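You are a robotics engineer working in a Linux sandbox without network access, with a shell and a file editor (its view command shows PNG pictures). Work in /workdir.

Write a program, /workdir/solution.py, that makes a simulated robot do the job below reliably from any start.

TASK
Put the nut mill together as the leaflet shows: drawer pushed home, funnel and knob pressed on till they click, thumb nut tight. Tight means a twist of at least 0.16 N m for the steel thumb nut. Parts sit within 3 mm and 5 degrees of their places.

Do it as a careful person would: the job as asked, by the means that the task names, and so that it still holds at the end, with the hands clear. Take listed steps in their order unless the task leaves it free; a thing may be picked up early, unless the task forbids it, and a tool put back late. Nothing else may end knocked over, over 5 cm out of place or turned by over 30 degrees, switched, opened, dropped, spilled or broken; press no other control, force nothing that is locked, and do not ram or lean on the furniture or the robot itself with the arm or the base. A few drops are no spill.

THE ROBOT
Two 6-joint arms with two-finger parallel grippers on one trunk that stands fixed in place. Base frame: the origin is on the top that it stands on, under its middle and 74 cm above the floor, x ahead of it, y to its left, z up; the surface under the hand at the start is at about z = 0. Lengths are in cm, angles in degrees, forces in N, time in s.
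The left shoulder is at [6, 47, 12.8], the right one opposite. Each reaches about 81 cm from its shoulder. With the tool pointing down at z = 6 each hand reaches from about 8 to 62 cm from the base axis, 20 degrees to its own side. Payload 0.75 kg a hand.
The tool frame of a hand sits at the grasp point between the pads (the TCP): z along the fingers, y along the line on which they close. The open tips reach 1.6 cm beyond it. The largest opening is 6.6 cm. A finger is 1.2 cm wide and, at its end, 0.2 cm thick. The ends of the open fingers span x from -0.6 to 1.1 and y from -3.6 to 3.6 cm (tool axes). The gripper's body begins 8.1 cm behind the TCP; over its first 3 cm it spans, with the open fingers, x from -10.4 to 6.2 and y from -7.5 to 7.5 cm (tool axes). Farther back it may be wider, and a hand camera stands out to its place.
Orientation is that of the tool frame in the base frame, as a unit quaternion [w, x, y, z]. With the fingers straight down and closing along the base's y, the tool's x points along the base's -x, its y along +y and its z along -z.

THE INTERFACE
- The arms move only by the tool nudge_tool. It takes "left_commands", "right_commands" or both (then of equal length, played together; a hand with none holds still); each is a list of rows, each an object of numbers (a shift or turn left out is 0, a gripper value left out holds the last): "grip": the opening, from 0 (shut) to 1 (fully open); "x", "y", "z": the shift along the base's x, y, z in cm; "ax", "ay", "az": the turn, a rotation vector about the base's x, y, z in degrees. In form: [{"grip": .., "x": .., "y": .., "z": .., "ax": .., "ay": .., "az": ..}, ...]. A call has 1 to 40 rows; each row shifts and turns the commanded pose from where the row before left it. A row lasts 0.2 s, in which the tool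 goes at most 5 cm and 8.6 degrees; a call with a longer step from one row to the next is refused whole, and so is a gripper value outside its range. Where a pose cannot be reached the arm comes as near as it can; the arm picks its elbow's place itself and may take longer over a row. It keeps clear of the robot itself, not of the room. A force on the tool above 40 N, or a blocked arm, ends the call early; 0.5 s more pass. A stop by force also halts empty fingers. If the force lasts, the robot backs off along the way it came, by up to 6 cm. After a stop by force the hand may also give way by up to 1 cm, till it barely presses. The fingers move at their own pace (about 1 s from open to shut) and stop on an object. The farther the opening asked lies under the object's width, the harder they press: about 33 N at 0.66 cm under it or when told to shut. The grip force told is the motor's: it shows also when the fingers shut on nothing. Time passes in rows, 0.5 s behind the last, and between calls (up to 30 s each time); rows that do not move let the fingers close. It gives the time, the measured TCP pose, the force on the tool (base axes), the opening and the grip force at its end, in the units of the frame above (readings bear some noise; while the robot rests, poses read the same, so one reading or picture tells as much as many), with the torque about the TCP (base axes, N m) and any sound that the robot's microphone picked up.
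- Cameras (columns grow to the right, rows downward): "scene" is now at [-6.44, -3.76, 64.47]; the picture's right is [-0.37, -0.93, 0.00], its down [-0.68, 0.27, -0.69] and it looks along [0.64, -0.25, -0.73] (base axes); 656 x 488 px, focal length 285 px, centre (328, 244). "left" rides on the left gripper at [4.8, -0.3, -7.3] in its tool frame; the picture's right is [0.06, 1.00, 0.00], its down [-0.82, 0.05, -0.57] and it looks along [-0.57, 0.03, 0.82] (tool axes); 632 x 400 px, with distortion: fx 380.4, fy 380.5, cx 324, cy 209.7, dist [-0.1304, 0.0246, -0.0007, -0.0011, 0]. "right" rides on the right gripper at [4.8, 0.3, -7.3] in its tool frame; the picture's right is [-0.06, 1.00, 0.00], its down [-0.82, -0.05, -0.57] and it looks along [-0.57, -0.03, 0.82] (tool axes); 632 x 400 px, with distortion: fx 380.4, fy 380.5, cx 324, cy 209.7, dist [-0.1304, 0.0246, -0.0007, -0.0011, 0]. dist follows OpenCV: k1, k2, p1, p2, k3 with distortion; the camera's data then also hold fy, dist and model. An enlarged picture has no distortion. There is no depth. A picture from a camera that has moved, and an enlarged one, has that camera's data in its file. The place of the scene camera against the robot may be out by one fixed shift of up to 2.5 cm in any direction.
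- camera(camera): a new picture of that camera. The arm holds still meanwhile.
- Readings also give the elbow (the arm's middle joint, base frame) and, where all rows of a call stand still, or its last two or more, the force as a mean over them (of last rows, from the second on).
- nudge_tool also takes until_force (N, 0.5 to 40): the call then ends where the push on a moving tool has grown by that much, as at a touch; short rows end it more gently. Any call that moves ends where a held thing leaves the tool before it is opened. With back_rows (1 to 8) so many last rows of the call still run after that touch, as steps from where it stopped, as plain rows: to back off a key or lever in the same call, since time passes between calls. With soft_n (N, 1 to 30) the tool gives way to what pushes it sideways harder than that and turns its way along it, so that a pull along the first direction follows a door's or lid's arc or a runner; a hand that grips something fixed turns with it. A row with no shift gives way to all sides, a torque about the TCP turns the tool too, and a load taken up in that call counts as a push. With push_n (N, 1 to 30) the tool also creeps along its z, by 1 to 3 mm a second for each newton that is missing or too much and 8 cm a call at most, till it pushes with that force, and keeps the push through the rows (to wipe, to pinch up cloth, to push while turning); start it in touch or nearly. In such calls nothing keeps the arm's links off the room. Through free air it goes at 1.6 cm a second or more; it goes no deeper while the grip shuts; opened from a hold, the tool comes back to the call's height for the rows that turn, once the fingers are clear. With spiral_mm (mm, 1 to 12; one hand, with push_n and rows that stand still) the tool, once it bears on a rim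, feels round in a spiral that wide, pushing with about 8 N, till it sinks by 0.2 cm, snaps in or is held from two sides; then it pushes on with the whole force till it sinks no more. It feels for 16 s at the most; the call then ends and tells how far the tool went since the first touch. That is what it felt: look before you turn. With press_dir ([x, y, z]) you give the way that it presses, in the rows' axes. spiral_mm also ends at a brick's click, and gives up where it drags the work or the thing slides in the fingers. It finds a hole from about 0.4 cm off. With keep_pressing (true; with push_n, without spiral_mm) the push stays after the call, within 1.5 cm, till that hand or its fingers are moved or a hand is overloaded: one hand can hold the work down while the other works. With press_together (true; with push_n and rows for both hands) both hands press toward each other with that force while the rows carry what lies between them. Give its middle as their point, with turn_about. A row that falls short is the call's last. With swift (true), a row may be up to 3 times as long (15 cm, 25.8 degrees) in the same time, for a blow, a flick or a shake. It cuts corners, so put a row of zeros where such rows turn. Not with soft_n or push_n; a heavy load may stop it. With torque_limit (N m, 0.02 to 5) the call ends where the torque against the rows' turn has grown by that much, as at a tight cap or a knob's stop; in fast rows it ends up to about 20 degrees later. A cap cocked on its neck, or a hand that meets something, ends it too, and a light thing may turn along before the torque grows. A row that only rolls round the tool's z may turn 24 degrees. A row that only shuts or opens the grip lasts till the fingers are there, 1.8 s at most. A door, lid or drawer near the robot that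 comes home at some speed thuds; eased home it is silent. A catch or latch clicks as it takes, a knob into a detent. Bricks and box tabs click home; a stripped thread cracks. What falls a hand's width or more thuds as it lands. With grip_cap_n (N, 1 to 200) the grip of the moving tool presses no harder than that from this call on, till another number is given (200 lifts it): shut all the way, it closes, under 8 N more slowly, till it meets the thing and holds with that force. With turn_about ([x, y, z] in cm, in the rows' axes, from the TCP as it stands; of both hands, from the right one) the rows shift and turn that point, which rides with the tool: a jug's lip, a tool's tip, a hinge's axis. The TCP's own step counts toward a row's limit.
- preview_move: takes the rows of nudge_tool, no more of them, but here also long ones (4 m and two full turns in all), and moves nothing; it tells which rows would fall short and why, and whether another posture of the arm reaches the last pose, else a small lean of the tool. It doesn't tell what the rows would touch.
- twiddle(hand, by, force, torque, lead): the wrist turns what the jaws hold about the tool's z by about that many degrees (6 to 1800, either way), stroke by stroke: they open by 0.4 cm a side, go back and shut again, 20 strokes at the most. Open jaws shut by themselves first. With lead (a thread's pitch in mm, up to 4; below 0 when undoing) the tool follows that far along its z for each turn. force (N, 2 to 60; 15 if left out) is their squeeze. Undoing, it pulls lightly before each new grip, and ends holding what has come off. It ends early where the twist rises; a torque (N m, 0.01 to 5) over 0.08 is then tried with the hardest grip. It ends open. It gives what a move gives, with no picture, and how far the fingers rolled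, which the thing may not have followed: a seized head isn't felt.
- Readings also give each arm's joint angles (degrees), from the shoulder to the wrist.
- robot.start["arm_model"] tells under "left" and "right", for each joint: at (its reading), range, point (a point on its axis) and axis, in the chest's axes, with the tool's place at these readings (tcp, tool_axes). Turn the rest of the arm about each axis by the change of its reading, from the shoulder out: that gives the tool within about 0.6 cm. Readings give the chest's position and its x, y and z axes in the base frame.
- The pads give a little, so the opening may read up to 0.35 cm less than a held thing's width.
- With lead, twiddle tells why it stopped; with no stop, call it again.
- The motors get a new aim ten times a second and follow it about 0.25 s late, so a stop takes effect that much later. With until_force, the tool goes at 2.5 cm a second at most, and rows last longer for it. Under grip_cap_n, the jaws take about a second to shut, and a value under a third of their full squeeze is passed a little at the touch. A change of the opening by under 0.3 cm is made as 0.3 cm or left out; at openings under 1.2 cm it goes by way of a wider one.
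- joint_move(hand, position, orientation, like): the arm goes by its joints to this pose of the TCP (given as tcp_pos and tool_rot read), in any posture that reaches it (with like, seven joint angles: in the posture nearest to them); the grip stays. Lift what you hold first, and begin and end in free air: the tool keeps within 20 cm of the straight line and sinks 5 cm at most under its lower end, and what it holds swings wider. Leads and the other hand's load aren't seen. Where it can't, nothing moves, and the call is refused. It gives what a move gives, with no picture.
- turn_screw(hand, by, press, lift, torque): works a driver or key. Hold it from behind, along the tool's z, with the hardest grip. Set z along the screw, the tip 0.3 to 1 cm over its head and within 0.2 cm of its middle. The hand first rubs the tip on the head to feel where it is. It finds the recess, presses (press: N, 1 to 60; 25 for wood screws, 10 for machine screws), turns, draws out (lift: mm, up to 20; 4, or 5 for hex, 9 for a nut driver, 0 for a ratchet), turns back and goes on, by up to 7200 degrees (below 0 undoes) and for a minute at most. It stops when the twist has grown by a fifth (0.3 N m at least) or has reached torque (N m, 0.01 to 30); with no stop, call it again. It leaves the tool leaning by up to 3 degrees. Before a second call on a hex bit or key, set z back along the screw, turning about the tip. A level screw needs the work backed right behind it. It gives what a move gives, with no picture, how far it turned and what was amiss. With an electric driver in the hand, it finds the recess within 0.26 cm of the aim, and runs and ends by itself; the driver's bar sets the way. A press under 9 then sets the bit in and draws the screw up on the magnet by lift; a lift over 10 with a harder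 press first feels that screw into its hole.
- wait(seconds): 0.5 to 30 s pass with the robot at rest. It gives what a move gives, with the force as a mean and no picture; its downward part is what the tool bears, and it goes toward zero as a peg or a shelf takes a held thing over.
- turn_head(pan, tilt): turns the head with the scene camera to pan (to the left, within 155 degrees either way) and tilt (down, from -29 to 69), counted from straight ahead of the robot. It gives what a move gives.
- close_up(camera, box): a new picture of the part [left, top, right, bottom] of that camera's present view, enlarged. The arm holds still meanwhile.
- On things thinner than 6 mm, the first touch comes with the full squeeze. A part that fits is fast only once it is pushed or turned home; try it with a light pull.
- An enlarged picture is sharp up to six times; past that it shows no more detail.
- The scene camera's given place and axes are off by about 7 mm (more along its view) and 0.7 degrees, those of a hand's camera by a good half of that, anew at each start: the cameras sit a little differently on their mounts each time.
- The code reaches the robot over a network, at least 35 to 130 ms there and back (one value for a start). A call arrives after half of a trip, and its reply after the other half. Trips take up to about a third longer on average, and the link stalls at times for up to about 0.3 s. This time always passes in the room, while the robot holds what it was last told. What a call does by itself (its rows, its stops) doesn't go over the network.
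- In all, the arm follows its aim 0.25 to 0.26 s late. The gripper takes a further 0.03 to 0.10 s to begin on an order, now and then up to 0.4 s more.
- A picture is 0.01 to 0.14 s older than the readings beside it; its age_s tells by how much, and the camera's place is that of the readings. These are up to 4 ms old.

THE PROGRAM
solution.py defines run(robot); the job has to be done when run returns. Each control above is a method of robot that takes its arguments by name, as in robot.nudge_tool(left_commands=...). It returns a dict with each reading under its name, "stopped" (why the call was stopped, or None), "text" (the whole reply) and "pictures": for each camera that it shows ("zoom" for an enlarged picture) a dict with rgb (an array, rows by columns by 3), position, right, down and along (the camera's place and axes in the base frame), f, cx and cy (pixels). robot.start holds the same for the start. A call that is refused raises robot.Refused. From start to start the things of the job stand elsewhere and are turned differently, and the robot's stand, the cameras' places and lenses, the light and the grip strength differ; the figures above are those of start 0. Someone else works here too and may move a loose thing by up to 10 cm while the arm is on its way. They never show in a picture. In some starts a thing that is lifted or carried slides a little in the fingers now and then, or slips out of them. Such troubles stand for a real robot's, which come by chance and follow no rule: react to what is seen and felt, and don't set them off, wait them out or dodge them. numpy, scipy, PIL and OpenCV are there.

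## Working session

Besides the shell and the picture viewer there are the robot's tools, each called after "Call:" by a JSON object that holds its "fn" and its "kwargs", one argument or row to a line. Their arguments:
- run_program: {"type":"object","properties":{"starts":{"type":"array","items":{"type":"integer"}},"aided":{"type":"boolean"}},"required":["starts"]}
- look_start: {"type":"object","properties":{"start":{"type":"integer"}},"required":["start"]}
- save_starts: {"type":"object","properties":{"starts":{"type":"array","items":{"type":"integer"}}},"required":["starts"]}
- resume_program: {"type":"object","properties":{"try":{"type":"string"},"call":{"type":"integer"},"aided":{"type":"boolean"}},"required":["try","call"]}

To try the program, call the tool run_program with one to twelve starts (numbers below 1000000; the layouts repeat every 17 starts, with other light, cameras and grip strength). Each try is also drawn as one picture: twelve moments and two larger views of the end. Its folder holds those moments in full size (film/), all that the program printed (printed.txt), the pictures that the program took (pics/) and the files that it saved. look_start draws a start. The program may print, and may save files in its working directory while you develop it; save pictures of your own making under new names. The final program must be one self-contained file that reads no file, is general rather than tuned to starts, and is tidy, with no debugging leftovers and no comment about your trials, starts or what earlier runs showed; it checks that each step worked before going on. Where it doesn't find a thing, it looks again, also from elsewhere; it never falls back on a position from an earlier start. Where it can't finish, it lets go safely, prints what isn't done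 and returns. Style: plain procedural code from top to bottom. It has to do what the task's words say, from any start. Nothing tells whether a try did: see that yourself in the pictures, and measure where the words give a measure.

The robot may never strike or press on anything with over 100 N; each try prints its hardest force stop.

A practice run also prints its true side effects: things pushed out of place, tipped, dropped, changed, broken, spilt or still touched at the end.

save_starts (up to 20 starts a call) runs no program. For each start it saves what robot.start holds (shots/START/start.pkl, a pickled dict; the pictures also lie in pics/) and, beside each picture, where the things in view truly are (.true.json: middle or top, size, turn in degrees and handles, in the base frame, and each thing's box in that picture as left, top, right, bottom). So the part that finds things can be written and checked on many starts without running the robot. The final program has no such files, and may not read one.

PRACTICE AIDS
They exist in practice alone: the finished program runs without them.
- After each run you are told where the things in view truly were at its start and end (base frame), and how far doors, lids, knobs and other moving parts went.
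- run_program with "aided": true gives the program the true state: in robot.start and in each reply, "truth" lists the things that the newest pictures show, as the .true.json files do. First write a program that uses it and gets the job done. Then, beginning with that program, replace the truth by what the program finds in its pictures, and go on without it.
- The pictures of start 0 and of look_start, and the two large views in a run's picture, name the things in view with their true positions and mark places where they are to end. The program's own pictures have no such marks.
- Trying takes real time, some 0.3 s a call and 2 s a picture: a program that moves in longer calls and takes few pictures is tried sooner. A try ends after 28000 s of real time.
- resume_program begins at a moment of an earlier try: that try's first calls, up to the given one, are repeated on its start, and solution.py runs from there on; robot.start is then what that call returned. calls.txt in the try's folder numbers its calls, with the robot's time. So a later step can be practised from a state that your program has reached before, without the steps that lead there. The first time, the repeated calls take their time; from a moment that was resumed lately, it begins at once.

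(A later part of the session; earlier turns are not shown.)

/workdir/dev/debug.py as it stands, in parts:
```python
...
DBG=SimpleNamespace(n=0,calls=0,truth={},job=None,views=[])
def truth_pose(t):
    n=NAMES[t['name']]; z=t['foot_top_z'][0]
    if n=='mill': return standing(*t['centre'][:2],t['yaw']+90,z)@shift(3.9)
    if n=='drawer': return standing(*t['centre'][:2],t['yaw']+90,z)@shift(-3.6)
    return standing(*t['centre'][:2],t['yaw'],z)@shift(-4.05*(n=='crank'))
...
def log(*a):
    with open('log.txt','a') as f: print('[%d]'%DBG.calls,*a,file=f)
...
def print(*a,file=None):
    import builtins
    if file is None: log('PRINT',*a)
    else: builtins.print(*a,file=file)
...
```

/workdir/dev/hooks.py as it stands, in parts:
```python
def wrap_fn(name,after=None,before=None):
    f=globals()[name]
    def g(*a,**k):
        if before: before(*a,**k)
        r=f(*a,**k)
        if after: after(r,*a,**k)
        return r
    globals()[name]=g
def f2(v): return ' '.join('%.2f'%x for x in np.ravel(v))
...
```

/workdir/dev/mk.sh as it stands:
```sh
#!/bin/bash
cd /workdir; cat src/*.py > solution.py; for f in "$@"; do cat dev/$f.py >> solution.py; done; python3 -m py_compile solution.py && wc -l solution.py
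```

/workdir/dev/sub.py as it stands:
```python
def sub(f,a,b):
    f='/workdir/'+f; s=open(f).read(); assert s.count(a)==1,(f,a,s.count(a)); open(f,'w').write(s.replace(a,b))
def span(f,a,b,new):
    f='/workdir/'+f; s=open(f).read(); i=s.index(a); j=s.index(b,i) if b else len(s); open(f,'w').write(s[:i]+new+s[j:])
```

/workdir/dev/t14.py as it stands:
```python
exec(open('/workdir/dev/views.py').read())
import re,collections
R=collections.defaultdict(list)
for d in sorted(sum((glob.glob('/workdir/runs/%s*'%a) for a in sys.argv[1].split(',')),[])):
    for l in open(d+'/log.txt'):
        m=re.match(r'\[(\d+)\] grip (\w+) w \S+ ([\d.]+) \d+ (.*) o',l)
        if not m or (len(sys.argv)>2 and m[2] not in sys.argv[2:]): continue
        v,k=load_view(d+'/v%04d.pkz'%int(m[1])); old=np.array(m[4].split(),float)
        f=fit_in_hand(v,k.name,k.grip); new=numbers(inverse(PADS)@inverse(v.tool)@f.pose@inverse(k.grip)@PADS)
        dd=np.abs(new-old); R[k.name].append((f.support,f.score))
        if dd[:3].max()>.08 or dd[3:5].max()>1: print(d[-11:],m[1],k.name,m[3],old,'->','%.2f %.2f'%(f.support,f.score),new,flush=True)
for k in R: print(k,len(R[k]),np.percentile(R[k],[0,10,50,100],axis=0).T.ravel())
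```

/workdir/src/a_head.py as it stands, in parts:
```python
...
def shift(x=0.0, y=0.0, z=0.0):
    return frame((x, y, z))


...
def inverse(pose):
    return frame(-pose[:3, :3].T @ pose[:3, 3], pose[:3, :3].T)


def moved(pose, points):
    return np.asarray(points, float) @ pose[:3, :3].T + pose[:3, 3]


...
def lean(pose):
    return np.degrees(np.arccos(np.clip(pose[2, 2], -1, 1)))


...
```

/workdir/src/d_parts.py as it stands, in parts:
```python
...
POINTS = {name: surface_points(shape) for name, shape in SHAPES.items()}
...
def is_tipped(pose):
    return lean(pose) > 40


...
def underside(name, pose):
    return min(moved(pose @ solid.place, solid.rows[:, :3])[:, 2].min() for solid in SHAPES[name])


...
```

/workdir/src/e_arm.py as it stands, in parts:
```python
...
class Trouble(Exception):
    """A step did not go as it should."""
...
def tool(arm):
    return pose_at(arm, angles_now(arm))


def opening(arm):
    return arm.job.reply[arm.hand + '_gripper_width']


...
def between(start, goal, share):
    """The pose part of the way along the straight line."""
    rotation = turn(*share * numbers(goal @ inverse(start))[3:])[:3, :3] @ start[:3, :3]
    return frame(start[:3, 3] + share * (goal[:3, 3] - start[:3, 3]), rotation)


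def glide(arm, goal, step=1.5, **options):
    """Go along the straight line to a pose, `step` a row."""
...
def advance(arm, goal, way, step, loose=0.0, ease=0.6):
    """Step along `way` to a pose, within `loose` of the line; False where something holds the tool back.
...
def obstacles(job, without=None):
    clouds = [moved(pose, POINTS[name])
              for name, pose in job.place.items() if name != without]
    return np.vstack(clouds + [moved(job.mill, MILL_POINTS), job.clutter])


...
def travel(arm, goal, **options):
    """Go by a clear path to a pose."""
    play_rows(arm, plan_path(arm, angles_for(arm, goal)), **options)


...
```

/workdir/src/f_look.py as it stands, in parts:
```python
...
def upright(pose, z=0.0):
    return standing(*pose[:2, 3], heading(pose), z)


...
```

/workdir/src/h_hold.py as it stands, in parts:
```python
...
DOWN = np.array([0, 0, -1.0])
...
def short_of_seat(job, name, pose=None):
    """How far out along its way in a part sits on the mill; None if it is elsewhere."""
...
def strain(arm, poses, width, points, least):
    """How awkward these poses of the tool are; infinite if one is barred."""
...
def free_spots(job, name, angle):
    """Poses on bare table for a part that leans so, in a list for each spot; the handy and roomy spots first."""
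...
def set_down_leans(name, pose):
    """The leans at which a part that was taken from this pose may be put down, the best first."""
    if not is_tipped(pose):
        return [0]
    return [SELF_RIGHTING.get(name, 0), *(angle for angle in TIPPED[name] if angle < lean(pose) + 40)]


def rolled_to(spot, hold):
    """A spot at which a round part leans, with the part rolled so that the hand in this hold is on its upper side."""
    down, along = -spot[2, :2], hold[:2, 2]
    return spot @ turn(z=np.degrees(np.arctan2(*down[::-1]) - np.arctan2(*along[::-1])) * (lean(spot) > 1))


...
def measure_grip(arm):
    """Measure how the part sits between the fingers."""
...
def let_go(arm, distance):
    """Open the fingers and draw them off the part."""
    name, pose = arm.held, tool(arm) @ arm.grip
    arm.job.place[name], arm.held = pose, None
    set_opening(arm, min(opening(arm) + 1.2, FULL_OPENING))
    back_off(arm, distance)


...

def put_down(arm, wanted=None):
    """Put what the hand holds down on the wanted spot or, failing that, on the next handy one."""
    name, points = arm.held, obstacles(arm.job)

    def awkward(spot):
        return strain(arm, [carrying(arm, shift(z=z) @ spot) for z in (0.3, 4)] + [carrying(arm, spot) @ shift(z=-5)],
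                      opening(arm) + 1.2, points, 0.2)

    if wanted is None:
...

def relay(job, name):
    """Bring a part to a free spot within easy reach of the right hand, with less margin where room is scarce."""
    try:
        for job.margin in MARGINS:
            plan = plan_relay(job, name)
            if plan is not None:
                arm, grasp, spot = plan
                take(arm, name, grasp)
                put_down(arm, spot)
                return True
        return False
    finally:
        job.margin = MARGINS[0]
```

```bash
cd /workdir && cat dev/sub.py && cat dev/hooks.py | head -150 && cat dev/e13.py && cat dev/sm.sh
```

```text
def sub(f,a,b):
    f='/workdir/'+f; s=open(f).read(); assert s.count(a)==1,(f,a,s.count(a)); open(f,'w').write(s.replace(a,b))
def span(f,a,b,new):
    f='/workdir/'+f; s=open(f).read(); i=s.index(a); j=s.index(b,i) if b else len(s); open(f,'w').write(s[:i]+new+s[j:])
def wrap_fn(name,after=None,before=None):
    f=globals()[name]
    def g(*a,**k):
        if before: before(*a,**k)
        r=f(*a,**k)
        if after: after(r,*a,**k)
        return r
    globals()[name]=g
def f2(v): return ' '.join('%.2f'%x for x in np.ravel(v))
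def rel(name):
    t=DBG.truth.get(name)
    if t is None: return None
    m=truth_pose(DBG.truth['mill']); return f2(numbers(inverse(upright(SEATS[name],SEATS[name][2,3]))@inverse(m)@truth_pose(t))[[0,1,2,5]]),t['tilt']
def _near(f,view,name,pose,radius,yaws=None,sink=0):
    if radius!=1.5: return
    if f.pose is None: return log('fit_near',name,'none')
    log('fit_near',name,round(f.support,2),f.count,f2(numbers(inverse(pose)@f.pose)[[0,1,2,5]]),'o',overlay(view,[(SHAPES[name],f.pose)],name)); save_view(view,name=name,pose=pose,kind='near')
wrap_fn('fit_near',_near)
def _grip0(arm): DBG.grip=arm.grip
def _grip(f,arm):
    v=DBG.views[-1]; P=PADS
    log('grip',arm.held,'w',opening(arm),round(f.support,2),f.count,f2(numbers(inverse(P)@inverse(v.tool)@f.pose@inverse(DBG.grip)@P)),'o',overlay(v,[(SHAPES[arm.held],f.pose)],'grip '+arm.held)); save_view(v,name=arm.held,grip=DBG.grip,kind='grip',w=opening(arm))
wrap_fn('measure_grip',_grip,_grip0)
def _glide(r,arm,goal,*a,**k):
    if DBG.verbose: log('  g',f2(moved(tool(arm),(0,0,TIP))-moved(goal,(0,0,TIP))),'z %.2f'%moved(tool(arm),(0,0,TIP))[2],'F',' '.join('%.0f'%x for x in force(arm)),'w',opening(arm))
def _adv(r,arm,goal,way,step,**k): log(' advance',r,DBG.calls-DBG.a0,f2((tool(arm)-goal)[:3,3]),'F',f2(force(arm)),'part z %.2f'%(tool(arm)@arm.grip)[2,3] if arm.held else '')
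def _adv0(*a,**k): DBG.a0=DBG.calls
wrap_fn('advance',_adv,_adv0)
def _fm0(job,view,h): DBG.m0=job.mill
def _fm(ok,job,view,h):
    b=view.blockers; view.blockers=b+things_in_sight(job)[1:]; f=fit_shape([view],mill_shape(job),job.mill,[.01,.01,.01,0,0,.01],(3,))
    log('mill',view.camera,ok,round(f.support,2),f.count,f2(numbers(inverse(DBG.m0)@job.mill)[[0,1,5]]),'o',overlay(view,[(mill_shape(job),job.mill)],'mill')); view.blockers=b
    if not ok: save_view(view,name='mill',pose=job.mill,kind='mill',place=dict(job.place),fitted=list(job.fitted))
wrap_fn('follow_mill',_fm,_fm0)
DBG.verbose=False
wrap_fn('glide',_glide)
def _s0(*a,**k): DBG.s0=DBG.calls
def _settle(r,arm,goal,point=(0,0,TIP),**k): log(' settle',r,DBG.calls-DBG.s0,f2(moved(tool(arm),point)-moved(goal,point)))
wrap_fn('settle',_settle,_s0)
def _v(x):
    def f(*a,**k): DBG.verbose=x
    return f
for n in ('lead_on','press_on','lead_drawer_in'): wrap_fn(n,_v(False),_v(True))
wrap_fn('take',None,lambda arm,name,g:log('take',arm.hand,name,'cost',g.cost,np.round(angles_for(arm,arm.job.place[name]@g.pose))))
wrap_fn('plan_relay',lambda r,job,name:log('relay',name,r[0].hand,f2(r[2][:2,3]),round(heading(r[2])),'margin',job.margin) if r else log('NOWAY relay',name,job.margin))
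def _rw(r,arm,angle,step,**k):
    if step!=22: log(' roll',r,round(angles_now(arm)[5]),arm.job.reply['right_moment'][2],f2(moved(inverse(arm.job.mill),tool(arm)[:3,3])),'F',f2(force(arm)),opening(arm))
wrap_fn('roll_wrist',_rw)
wrap_fn('peck',lambda r,arm,line:log('peck',arm.held,r,'%.2f'%height_over(arm,line)))
def _rc(f,job,view,about,slack):
    log('crank',view.camera,round(f.support,2),f.count,f2(numbers(inverse(job.mill@SEATS['crank'])@f.pose)),'o',overlay(view,[(SHAPES['crank'],f.pose)],'crank'))
wrap_fn('refit_crank',_rc)
def _lm(r,job,name,least):
    v=DBG.views[-1]; p=job.place.get(name,job.mill@SEATS[name]); f=fit_shape([v],SHAPES[name],p,[.01,.01,.01,0,0,.01],(3,)); save_view(v,name=name,pose=p,kind='seat',mill=job.mill,place=dict(job.place))
    log('SEAT',name,r if r is None else round(r,2),'sup',round(f.support,2),f2(numbers(inverse(job.mill@SEATS[name])@p)),'true',rel(name),'o',overlay(v,[(SHAPES[name],p)],name))
wrap_fn('look_at_mill',_lm)
DBG.t0=_time.time()
def _m0(job,name): dump_job(job,name); log('=====',name,'t',job.reply['time'],round(_time.time()-DBG.t0))
wrap_fn('mount',None,_m0)
wrap_fn('calibrate_arm',lambda r,arm,count:log('cal',arm.hand,len(arm.sightings),f2(arm.unknowns)))
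_assemble=assemble
def assemble(job):
    if not RESUME: return _assemble(job)
    global get_ready,mount
    old=load_job(job.robot); vars(job).update(vars(old)); job.left.job=job.right.job=job; job.reply={**job.reply,**job.robot.start}
    get_ready=lambda job:None; m=mount
    mount=lambda job,name: None if name in job.fitted else m(job,name)
    _assemble(job)
_make_arm=make_arm
def make_arm(job,hand): return None if RESUME else _make_arm(job,hand)

def _sp(f,job,view,name,patch):
    DBG.sp.append('%s %.2f'%(name,f.support)); 
    if view.id not in DBG.saved: DBG.saved.add(view.id); save_view(view,name='',kind='spot',patch=patch,place=dict(job.place),mill=job.mill)
    if f.support>.5: DBG.sp[-1]+='@%d(%.0f,%.0f)'%(view.id,*f.pose[:2,3])
DBG.sp=[]; DBG.saved=set()
wrap_fn('spot_part',_sp)
def _sps0(job,view,look): DBG.sp=[]; DBG.before=set(job.place); DBG.c0=_time.process_time(); save_view(view,name='',kind='wide',place=dict(job.place),mill=job.mill)
def _sps(r,job,view,look):
    log('spot',view.camera,view.id,'cpu %.0f'%(_time.process_time()-DBG.c0),[s for s in DBG.sp if '@' in s],'missing',missing_parts(job),'o',overlay(view,[(SHAPES[n],p) for n,p in job.place.items()],'spot'))
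    if 'mill' in DBG.truth:
        fix=job.mill@inverse(truth_pose(DBG.truth['mill']))
        for n in set(job.place)-DBG.before:
            if n in DBG.truth:
                e=numbers(inverse(fix@truth_pose(DBG.truth[n]))@job.place[n]); e[5]=wrap(e[5],PERIOD[n] or 1e-3)
                if np.hypot(*e[:2])>.6 or abs(e[5])>4: log('OFF',n,f2(e))
wrap_fn('spot_parts',_sps,_sps0)
def _mc(r,job):
    v=job.overview; im=v.rgb[...,::-1].astype(np.uint8).copy()
    for p,u in zip(job.clutter,pixels(v,job.clutter)): cv2.circle(im,tuple(np.round(u).astype(int).tolist()),1,(0,int(max(0,255-p[2]*12)),255),-1)
    DBG.n+=1; cv2.imwrite('o%03d.jpg'%DBG.n,im); log('clutter',len(job.clutter),'o',DBG.n); save_view(v,name='',kind='over',place=dict(job.place),mill=job.mill)
wrap_fn('map_clutter',_mc)
def _cp(r,arm,goal):
    if r is None: log('NOWAY',arm.hand,f2(angles_now(arm)),'->',f2(goal)); dump_job(arm.job,'noway')
wrap_fn('clear_path',_cp)
def _som0(job,view): DBG.before=set(job.place); DBG.c0=_time.process_time(); save_view(view,name='',kind='onmill',place=dict(job.place),mill=job.mill)
def _som(r,job,view): log('ONMILL',view.id,'cpu %.0f'%(_time.process_time()-DBG.c0),{n:(f2(moved(inverse(job.mill),job.place[n][:3,3])),round(lean(job.place[n]))) for n in set(job.place)-DBG.before},'o',overlay(view,[(SHAPES[n],job.place[n]) for n in set(job.place)-DBG.before],'onmill'))
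wrap_fn('spot_on_mill',_som,_som0)

import random
def tlog(tag,name,job):
    t=DBG.truth.get(name,{}); p=job.place.get(name)
    fix=job.mill@inverse(truth_pose(DBG.truth['mill']))
    log('EXP',tag,name,'true',f2(moved(fix,t['centre'])),'tilt',t['tilt'],'yaw',t['yaw'],'| est',None if p is None else (f2(moved(p,(POINTS[name].min(0)+POINTS[name].max(0))/2)),round(lean(p))))
def lay_down(job,name,rnd):
    arm=job.right
    if name in ('bush','washer','nut','ring','knob','cone') : 
        if np.hypot(*(job.place[name][:2,3]-(15,-12)))>14: relay(job,name)
    pose=job.place[name]; others=obstacles(job,without=name); points=np.vstack([others,moved(pose,POINTS[name])])
    gs=[g for g in grasps(name,False) if name=='funnel' or g.pose[2,2]>-.8]
    gs=[g for g in gs if pick_strain(arm,pose,g,points)<3.5]; rnd.shuffle(gs)
    angle={'bush':78,'washer':85,'nut':82,'ring':84,'cone':85}.get(name,TIPPED[name][0])
    spots=free_spots(job,name,angle)[:25]; rnd.shuffle(spots)
    for g in gs[:20]:
        for poses in spots:
            rnd.shuffle(poses)
            for s in poses:
                s=rolled_to(s,g.pose)
                if pick_strain(arm,s,g,others)<3.5:
                    take(arm,name,g); put_down(arm,s); return True
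    log('EXP cannot lay',name)
def assemble(job):
    get_ready(job); rnd=random.Random(int(job.mill[0,3]*1e4))
    for name in rnd.sample(['cone','knob','bush','nut','ring','funnel'],6):
        try:
            if name not in job.place: search(job,[name])
            if not lay_down(job,name,rnd): continue
            del job.place[name]; job.upset=True
            survey(job); tlog('spotted',name,job)
        except Trouble as e:
            log('EXP trouble in laying',name,e)
            take_stock(job,'drawer')
            if job.right.held: put_down(job.right)
            if job.left.held: put_down(job.left)
        for k in range(4):
            try:
                if name not in job.place: search(job,[name]); tlog('searched',name,job)
                if not is_tipped(job.place[name]): break
                if not relay(job,name): log('EXP no relay',name); break
                survey(job); tlog('relayed',name,job)
            except Trouble as e:
                log('EXP trouble',name,e)
                take_stock(job,'drawer')
                if job.right.held: put_down(job.right)
                if job.left.held: put_down(job.left)
#!/bin/bash
# short summary of runs: sm.sh RUN
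for d in /workdir/runs/$1*; do echo "--- $(basename $d)"; grep -E "PRINT|ONMILL|OFF|MOVED|NOWAY|TEXT|Error|peck.*False" $d/log.txt | grep -vE "heard: snap'\]|torque grew|MOVED drawer.*3.7\].*3.7\]|MOVED bush.*7.2\]|TEXT stopped.*left the tool" | sed 's/  */ /g; s/the \(right\|left\) arm was stopped: stopped//; s/; the commanded pose is now the measured one//' | cut -c1-150 | uniq -f1 -c | sed 's/^ *1 //'; grep "SEAT knob" $d/log.txt | tail -1 | cut -c1-120; done
```

```bash
cd /workdir && awk '{ if ($0 ~ /->/) print }' /tmp/t14.txt | wc -l; python3 - <<'E'
import re
for l in open('/tmp/t14.txt'):
    m=re.findall(r'\[([^\]]*)\]',l)
    if len(m)==2:
        a=[float(x) for x in m[1].split()]
        s=float(l.split('->')[1].split()[0])
        if abs(a[4])>12 and s>0.4: print(l.strip())
E
```

```text
17
```

```bash
cd /workdir && cp -r src src_v4 && python3 - <<'E'
exec(open('dev/sub.py').read())
span('src/h_hold.py','def put_down(arm, wanted=None):','def relay(job, name):','''def set_down_pose(arm, poses):
    """The least strain of putting the held part down in one of these poses, the tool's pose for that, and the spot.

    Where the part has slid in the fingers the hand makes up for that as far as it can, and the table does the rest.
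    """
    points, options = obstacles(arm.job), []
    for share, each in itertools.product((0, 0.5, 1), poses):
        hold = inverse(between(arm.grip, inverse(arm.grasp.closed), share))
        spot = rolled_to(each, hold)
        goal = shift(z=-max(0.0, underside(arm.held, spot @ hold @ arm.grip))) @ spot @ hold
        way = [shift(z=0.3) @ goal, shift(z=4) @ goal, goal @ shift(z=-5)]
        options.append((share + strain(arm, way, opening(arm) + 1.2, points, 0.2), goal, spot))
    return min(options, key=lambda option: option[0])


def put_down(arm, wanted=None):
    """Put what the hand holds down on the wanted spot or, failing that, on the next handy one."""
    job, name = arm.job, arm.held
    if wanted is None:
        measure_grip(arm)
    spots = (poses for angle in set_down_leans(name, arm.taken_from) for poses in free_spots(job, name, angle))
    for poses in itertools.chain([] if wanted is None else [[wanted]], spots):
        cost, goal, spot = set_down_pose(arm, poses)
        if cost < 5:
            travel(arm, shift(z=4 - underside(name, goal @ arm.grip)) @ goal)
            measure_grip(arm)
            cost, goal, spot = set_down_pose(arm, [spot])
        if cost < 5:
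            if advance(arm, shift(z=1.0) @ goal, DOWN, 1.0):
                advance(arm, goal, DOWN, 0.3)
            if underside(name, tool(arm) @ arm.grip) < 0.75:
                let_go(arm, arm.grasp.approach + 2)
                job.place[name] = spot if is_tipped(spot) else upright(job.place[name])
                return
            glide(arm, shift(z=5) @ tool(arm))
            job.specks = np.vstack([job.specks, moved(spot, POINTS[name])])
    raise Trouble(f'there is no free spot for the {name}')


''')
E
cat dev/debug.py | head -90; cat dev/slips.py | head -40
```

```text
# ======== development hooks (not part of the final program)
import pickle, time as _time
np.set_printoptions(precision=3, suppress=True, linewidth=220)
NAMES={'red mill body':'mill','wooden mill drawer':'drawer','toothed ring':'ring','brass bush':'bush','grinding cone':'cone','iron crank':'crank','black washer':'washer','cream feed funnel':'funnel','wooden crank knob':'knob','steel thumb nut':'nut'}
DBG=SimpleNamespace(n=0,calls=0,truth={},job=None,views=[])
def truth_pose(t):
    n=NAMES[t['name']]; z=t['foot_top_z'][0]
    if n=='mill': return standing(*t['centre'][:2],t['yaw']+90,z)@shift(3.9)
    if n=='drawer': return standing(*t['centre'][:2],t['yaw']+90,z)@shift(-3.6)
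    return standing(*t['centre'][:2],t['yaw'],z)@shift(-4.05*(n=='crank'))
def note_truth(reply):
    for t in reply.get('truth') or []:
        if t['name'] in NAMES:
            n=NAMES[t['name']]; o=DBG.truth.get(n); j=DBG.job
            if o and j and np.linalg.norm(np.subtract(o['centre'],t['centre']))>.45 and n not in (j.left.held,j.right.held) and not (n in j.place and np.linalg.norm(j.place[n][:3,3]-truth_pose(t)[:3,3])<1.5):
                log('MOVED',n,o['centre'],t['centre'],'tilt',t['tilt'])
            DBG.truth[n]=t
def log(*a):
    with open('log.txt','a') as f: print('[%d]'%DBG.calls,*a,file=f)
_call=call
def call(job,control,**k):
    DBG.job=job; r=_call(job,control,**k); DBG.calls+=1; note_truth(r)
    with open('calls.pkl','ab') as f: pickle.dump((control,k,{a:b for a,b in r.items() if a not in ('pictures','truth')}),f)
    extra=[l for l in r['text'].split('\n') if l and not l.startswith(('time:','left_','right_','chest','head pan','right joints','left joints','stops so far'))]
    if (extra and control not in ('camera','close_up')) or r['stopped']: log(control,'TEXT',r['stopped'],extra)
    return r
_photograph=photograph
def photograph(job,camera,box=None):
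    v=_photograph(job,camera,box); v.id=DBG.calls; v.camera=camera; v.given=v.pose.copy(); DBG.views.append(v); DBG.views[:]=DBG.views[-3:]
    return v
def overlay(view,items,tag):
    im=np.clip(255*(view.rgb/255)**.75,0,255).astype(np.uint8)
    for shape,pose in items:
        e=visible_edges(view,shape,pose,gap=4)
        if len(e.point)<1: continue
        find_edges(e,3); m,t=misfit(e,e.spots,1.0)
        for u,mm,tt in zip(e.spots,m,t):
            x,y=np.round(u).astype(int); im[y:y+2,x:x+2]=(0,255,0) if abs(mm)<1.5 and tt>.02 else (255,0,255)
    DBG.n+=1; cv2.putText(im,'%d [%d] %s'%(DBG.n,view.id,tag),(3,16),0,.55,(255,255,0),1)
    cv2.imwrite('o%03d.jpg'%DBG.n,im[...,::-1]); return DBG.n
def save_view(view,**k):
    d={a:b for a,b in vars(view).items() if a not in ('soft','rgb','free')}; d['rgb']=view.rgb.astype(np.uint8); d['free']=view.free.astype(np.uint8)
    import zlib; open('v%04d.pkz'%view.id,'wb').write(zlib.compress(pickle.dumps({**k,'view':d,'truth':DBG.truth}),1))
run2=run
def print(*a,file=None):
    import builtins
    if file is None: log('PRINT',*a)
    else: builtins.print(*a,file=file)
def run(robot):
    try: note_truth(robot.start); run2(robot)
    except BaseException:
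        import traceback; t=traceback.format_exc(); log(t[-700:]); import builtins; builtins.print(t[-100:])

def dump_job(job,tag):
    import copy,zlib,base64
    j=copy.copy(job); j.robot=None; j.reply={k:v for k,v in job.reply.items() if k not in ('pictures','truth')}
    strip=lambda v:SimpleNamespace(**{k:x for k,x in vars(v).items() if k not in ('rgb','soft','free')})
    j.overview=strip(job.overview)
    for h in ('left','right'):
        a=copy.copy(getattr(job,h)); a.job=j; a.lens=strip(a.lens); setattr(j,h,a)
    open('job_%s_%d.txt'%(tag,DBG.calls),'w').write(base64.b64encode(zlib.compress(pickle.dumps((j,DBG.truth,DBG.calls)))).decode())
def load_job(robot):
    import zlib,base64
    job,DBG.truth,DBG.calls=pickle.loads(zlib.decompress(base64.b64decode(RESUME))); job.robot=robot; return job
RESUME=None
import glob,pickle,sys
for d in sorted(sum((glob.glob('/workdir/runs/%s*'%a) for a in sys.argv[1:]),[])):
    f=open(d+'/calls.pkl','rb'); C=[]
    while 1:
        try: C.append(pickle.load(f))
        except EOFError: break
    for i,(c,k,r) in enumerate(C):
        if r.get('stopped') and 'left the tool' in r['stopped']:
            h='left' if 'left_commands' in k else 'right'
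            p=[x[2] for x in C[:i] if h+'_tcp_pos' in x[2]][-1]
            print(d[-11:],i+1,h,len(k[h+'_commands']),r['stopped'][:17],p[h+'_tcp_pos'],r[h+'_tcp_pos'],p[h+'_gripper_width'],r[h+'_gripper_width'],[l for l in r['text'].split('\n') if l.startswith('heard')])
```

```bash
cd /workdir && python3 dev/slips.py 029 030 031 033 039 040 | cut -c1-170; pkill -f t14.py
```

```text
/029_start1 269 left 15 stopped in row 6  [49.47, 11.8, 10.14] [38.11, 3.7, 8.64] 5.49 0.0 []
/029_start4 212 right 2 stopped in row 2  [11.96, -9.04, 4.92] [12.29, -8.66, 4.89] 5.54 0.0 []
030_start10 197 left 6 stopped in row 5  [42.62, 13.92, 3.34] [42.47, 13.79, 9.01] 5.5 0.0 []
030_start10 474 right 19 stopped in row 9  [32.83, -34.89, 8.31] [33.31, -34.53, 24.09] 2.9 0.0 ['heard: thud']
030_start11 488 right 22 stopped in row 14 [24.82, -40.48, 8.52] [36.26, -22.04, 20.89] 2.41 0.0 ['heard: thud']
030_start13 338 right 6 stopped in row 6  [36.94, -33.65, 6.27] [36.89, -33.35, 13.03] 0.2 0.0 []
030_start16 328 right 6 stopped in row 6  [43.86, -3.64, 6.61] [43.75, -3.72, 12.3] 2.0 0.0 []
031_start29 406 right 22 stopped in row 6  [36.52, -33.67, 12.83] [37.69, -33.6, 25.94] 0.22 0.0 []
033_start27 460 right 19 stopped in row 6  [33.14, -34.74, 8.71] [33.86, -34.23, 21.28] 2.88 0.0 ['heard: thud']
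033_start29 337 right 6 stopped in row 6  [15.25, -5.26, 6.73] [15.41, -5.19, 13.2] 2.0 0.0 []
033_start32 489 right 21 stopped in row 9  [36.72, -45.0, 8.54] [38.21, -40.72, 19.03] 2.83 0.0 ['heard: thud']
033_start34 320 right 20 stopped in row 10 [14.24, -9.4, 12.62] [21.79, -9.85, 25.74] 2.08 0.0 ['heard: thud']
033_start36 510 right 6 stopped in row 6  [33.67, -49.42, 2.07] [33.36, -49.49, 8.8] 2.9 0.0 []
033_start37 245 right 6 stopped in row 6  [36.57, 1.09, 3.75] [36.67, 1.13, 10.32] 5.54 0.0 []
033_start37 279 right 16 stopped in row 5  [36.44, 1.74, 8.89] [25.59, -0.07, 11.62] 5.52 0.0 []
039_start39 231 left 6 stopped in row 6  [22.11, 10.95, 3.74] [22.05, 11.08, 10.32] 5.53 0.0 []
039_start39 279 right 6 stopped in row 6  [18.18, 0.83, 3.25] [18.1, 0.6, 9.44] 5.53 0.0 []
039_start42 76 right 6 stopped in row 6  [27.02, -27.96, 1.62] [26.74, -28.16, 7.94] 1.74 0.0 []
039_start46 83 right 6 stopped in row 6  [43.39, -2.43, 3.73] [43.11, -2.59, 9.41] 5.52 0.0 []
039_start46 631 right 21 stopped in row 7  [15.38, -5.99, 8.15] [15.75, -5.42, 22.05] 2.88 0.0 ['heard: thud']
039_start46 704 right 21 stopped in row 1  [14.41, -7.0, 8.09] [14.42, -6.92, 8.3] 3.03 0.0 []
039_start46 976 right 6 stopped in row 6  [16.02, -5.83, 1.07] [15.75, -5.89, 7.22] 2.82 0.0 []
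040_start49 79 right 6 stopped in row 6  [45.81, -5.06, 3.81] [45.66, -5.16, 9.57] 5.55 0.0 []
040_start49 552 right 6 stopped in row 6  [37.08, -45.03, 1.83] [36.57, -45.09, 8.27] 2.82 0.0 []
040_start52 160 right 24 stopped in row 23 [14.07, 2.38, 9.74] [17.48, -18.85, 9.02] 1.21 0.0 []
040_start54 235 right 6 stopped in row 6  [36.97, 0.64, 3.69] [36.83, 0.47, 10.19] 5.54 0.0 []
040_start54 435 right 36 stopped in row 5  [22.21, -36.4, 8.39] [22.42, -36.2, 12.57] 2.94 0.0 []
```

```bash
cd /workdir && cat > dev/e15.py <<'E'

import random
EXP=SimpleNamespace(rnd=None,armed=None,done=set(),last=None)
def _co(r,arm,name,grasp):
    if EXP.rnd is None: EXP.rnd=random.Random(int(arm.job.mill[0,3]*1e4))
    EXP.armed=None
    if name not in EXP.done and name not in arm.job.fitted and 'crank' not in arm.job.fitted[:0]:
        EXP.done.add(name)
        if EXP.rnd.random()<0.55 and short_of_seat(arm.job,name,arm.taken_from) is None:
            EXP.armed=(0,EXP.rnd.randint(2,5)) if EXP.rnd.random()<0.4 else (1,EXP.rnd.randint(2,12))
wrap_fn('close_on',_co)
_call15=call
def call(job,control,**k):
    for arm in (job.left,job.right):
        key=arm.hand+'_commands'
        if control=='nudge_tool' and key in k and arm.held and EXP.armed and len(k[key])>2:
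            skip,row=EXP.armed
            if skip: EXP.armed=(0,row); break
            EXP.armed=None; row=min(row,len(k[key])-1); rows=[dict(r) for r in k[key][:row+2]]
            rows[row-1]['grip']=min(1.0,(opening(arm)+2.0)/6.6)
            name=arm.held; _call15(job,control,**{key:rows}); _call15(job,'wait',seconds=1.5)
            arm.held=None; arm.lead=np.zeros(6); EXP.last=name
            log('PRINT EXP dropped',name,'row',row,'tool',f2(tool(arm)[:3,3]))
            raise Trouble('dropped on purpose')
    return _call15(job,control,**k)
def _ts(r,job,name):
    if EXP.last:
        n=EXP.last; EXP.last=None; t=DBG.truth.get(n,{}); p=job.place.get(n)
        fix=job.mill@inverse(truth_pose(DBG.truth['mill']))
        log('PRINT EXP lies',n,'true',np.round(moved(fix,t['centre']),1),'tilt',t['tilt'],'| est',None if p is None else (np.round(moved(p,(POINTS[n].min(0)+POINTS[n].max(0))/2),1),round(lean(p))))
wrap_fn('take_stock',_ts)
E
dev/mk.sh debug hooks e15
```

```text
2461 solution.py
```

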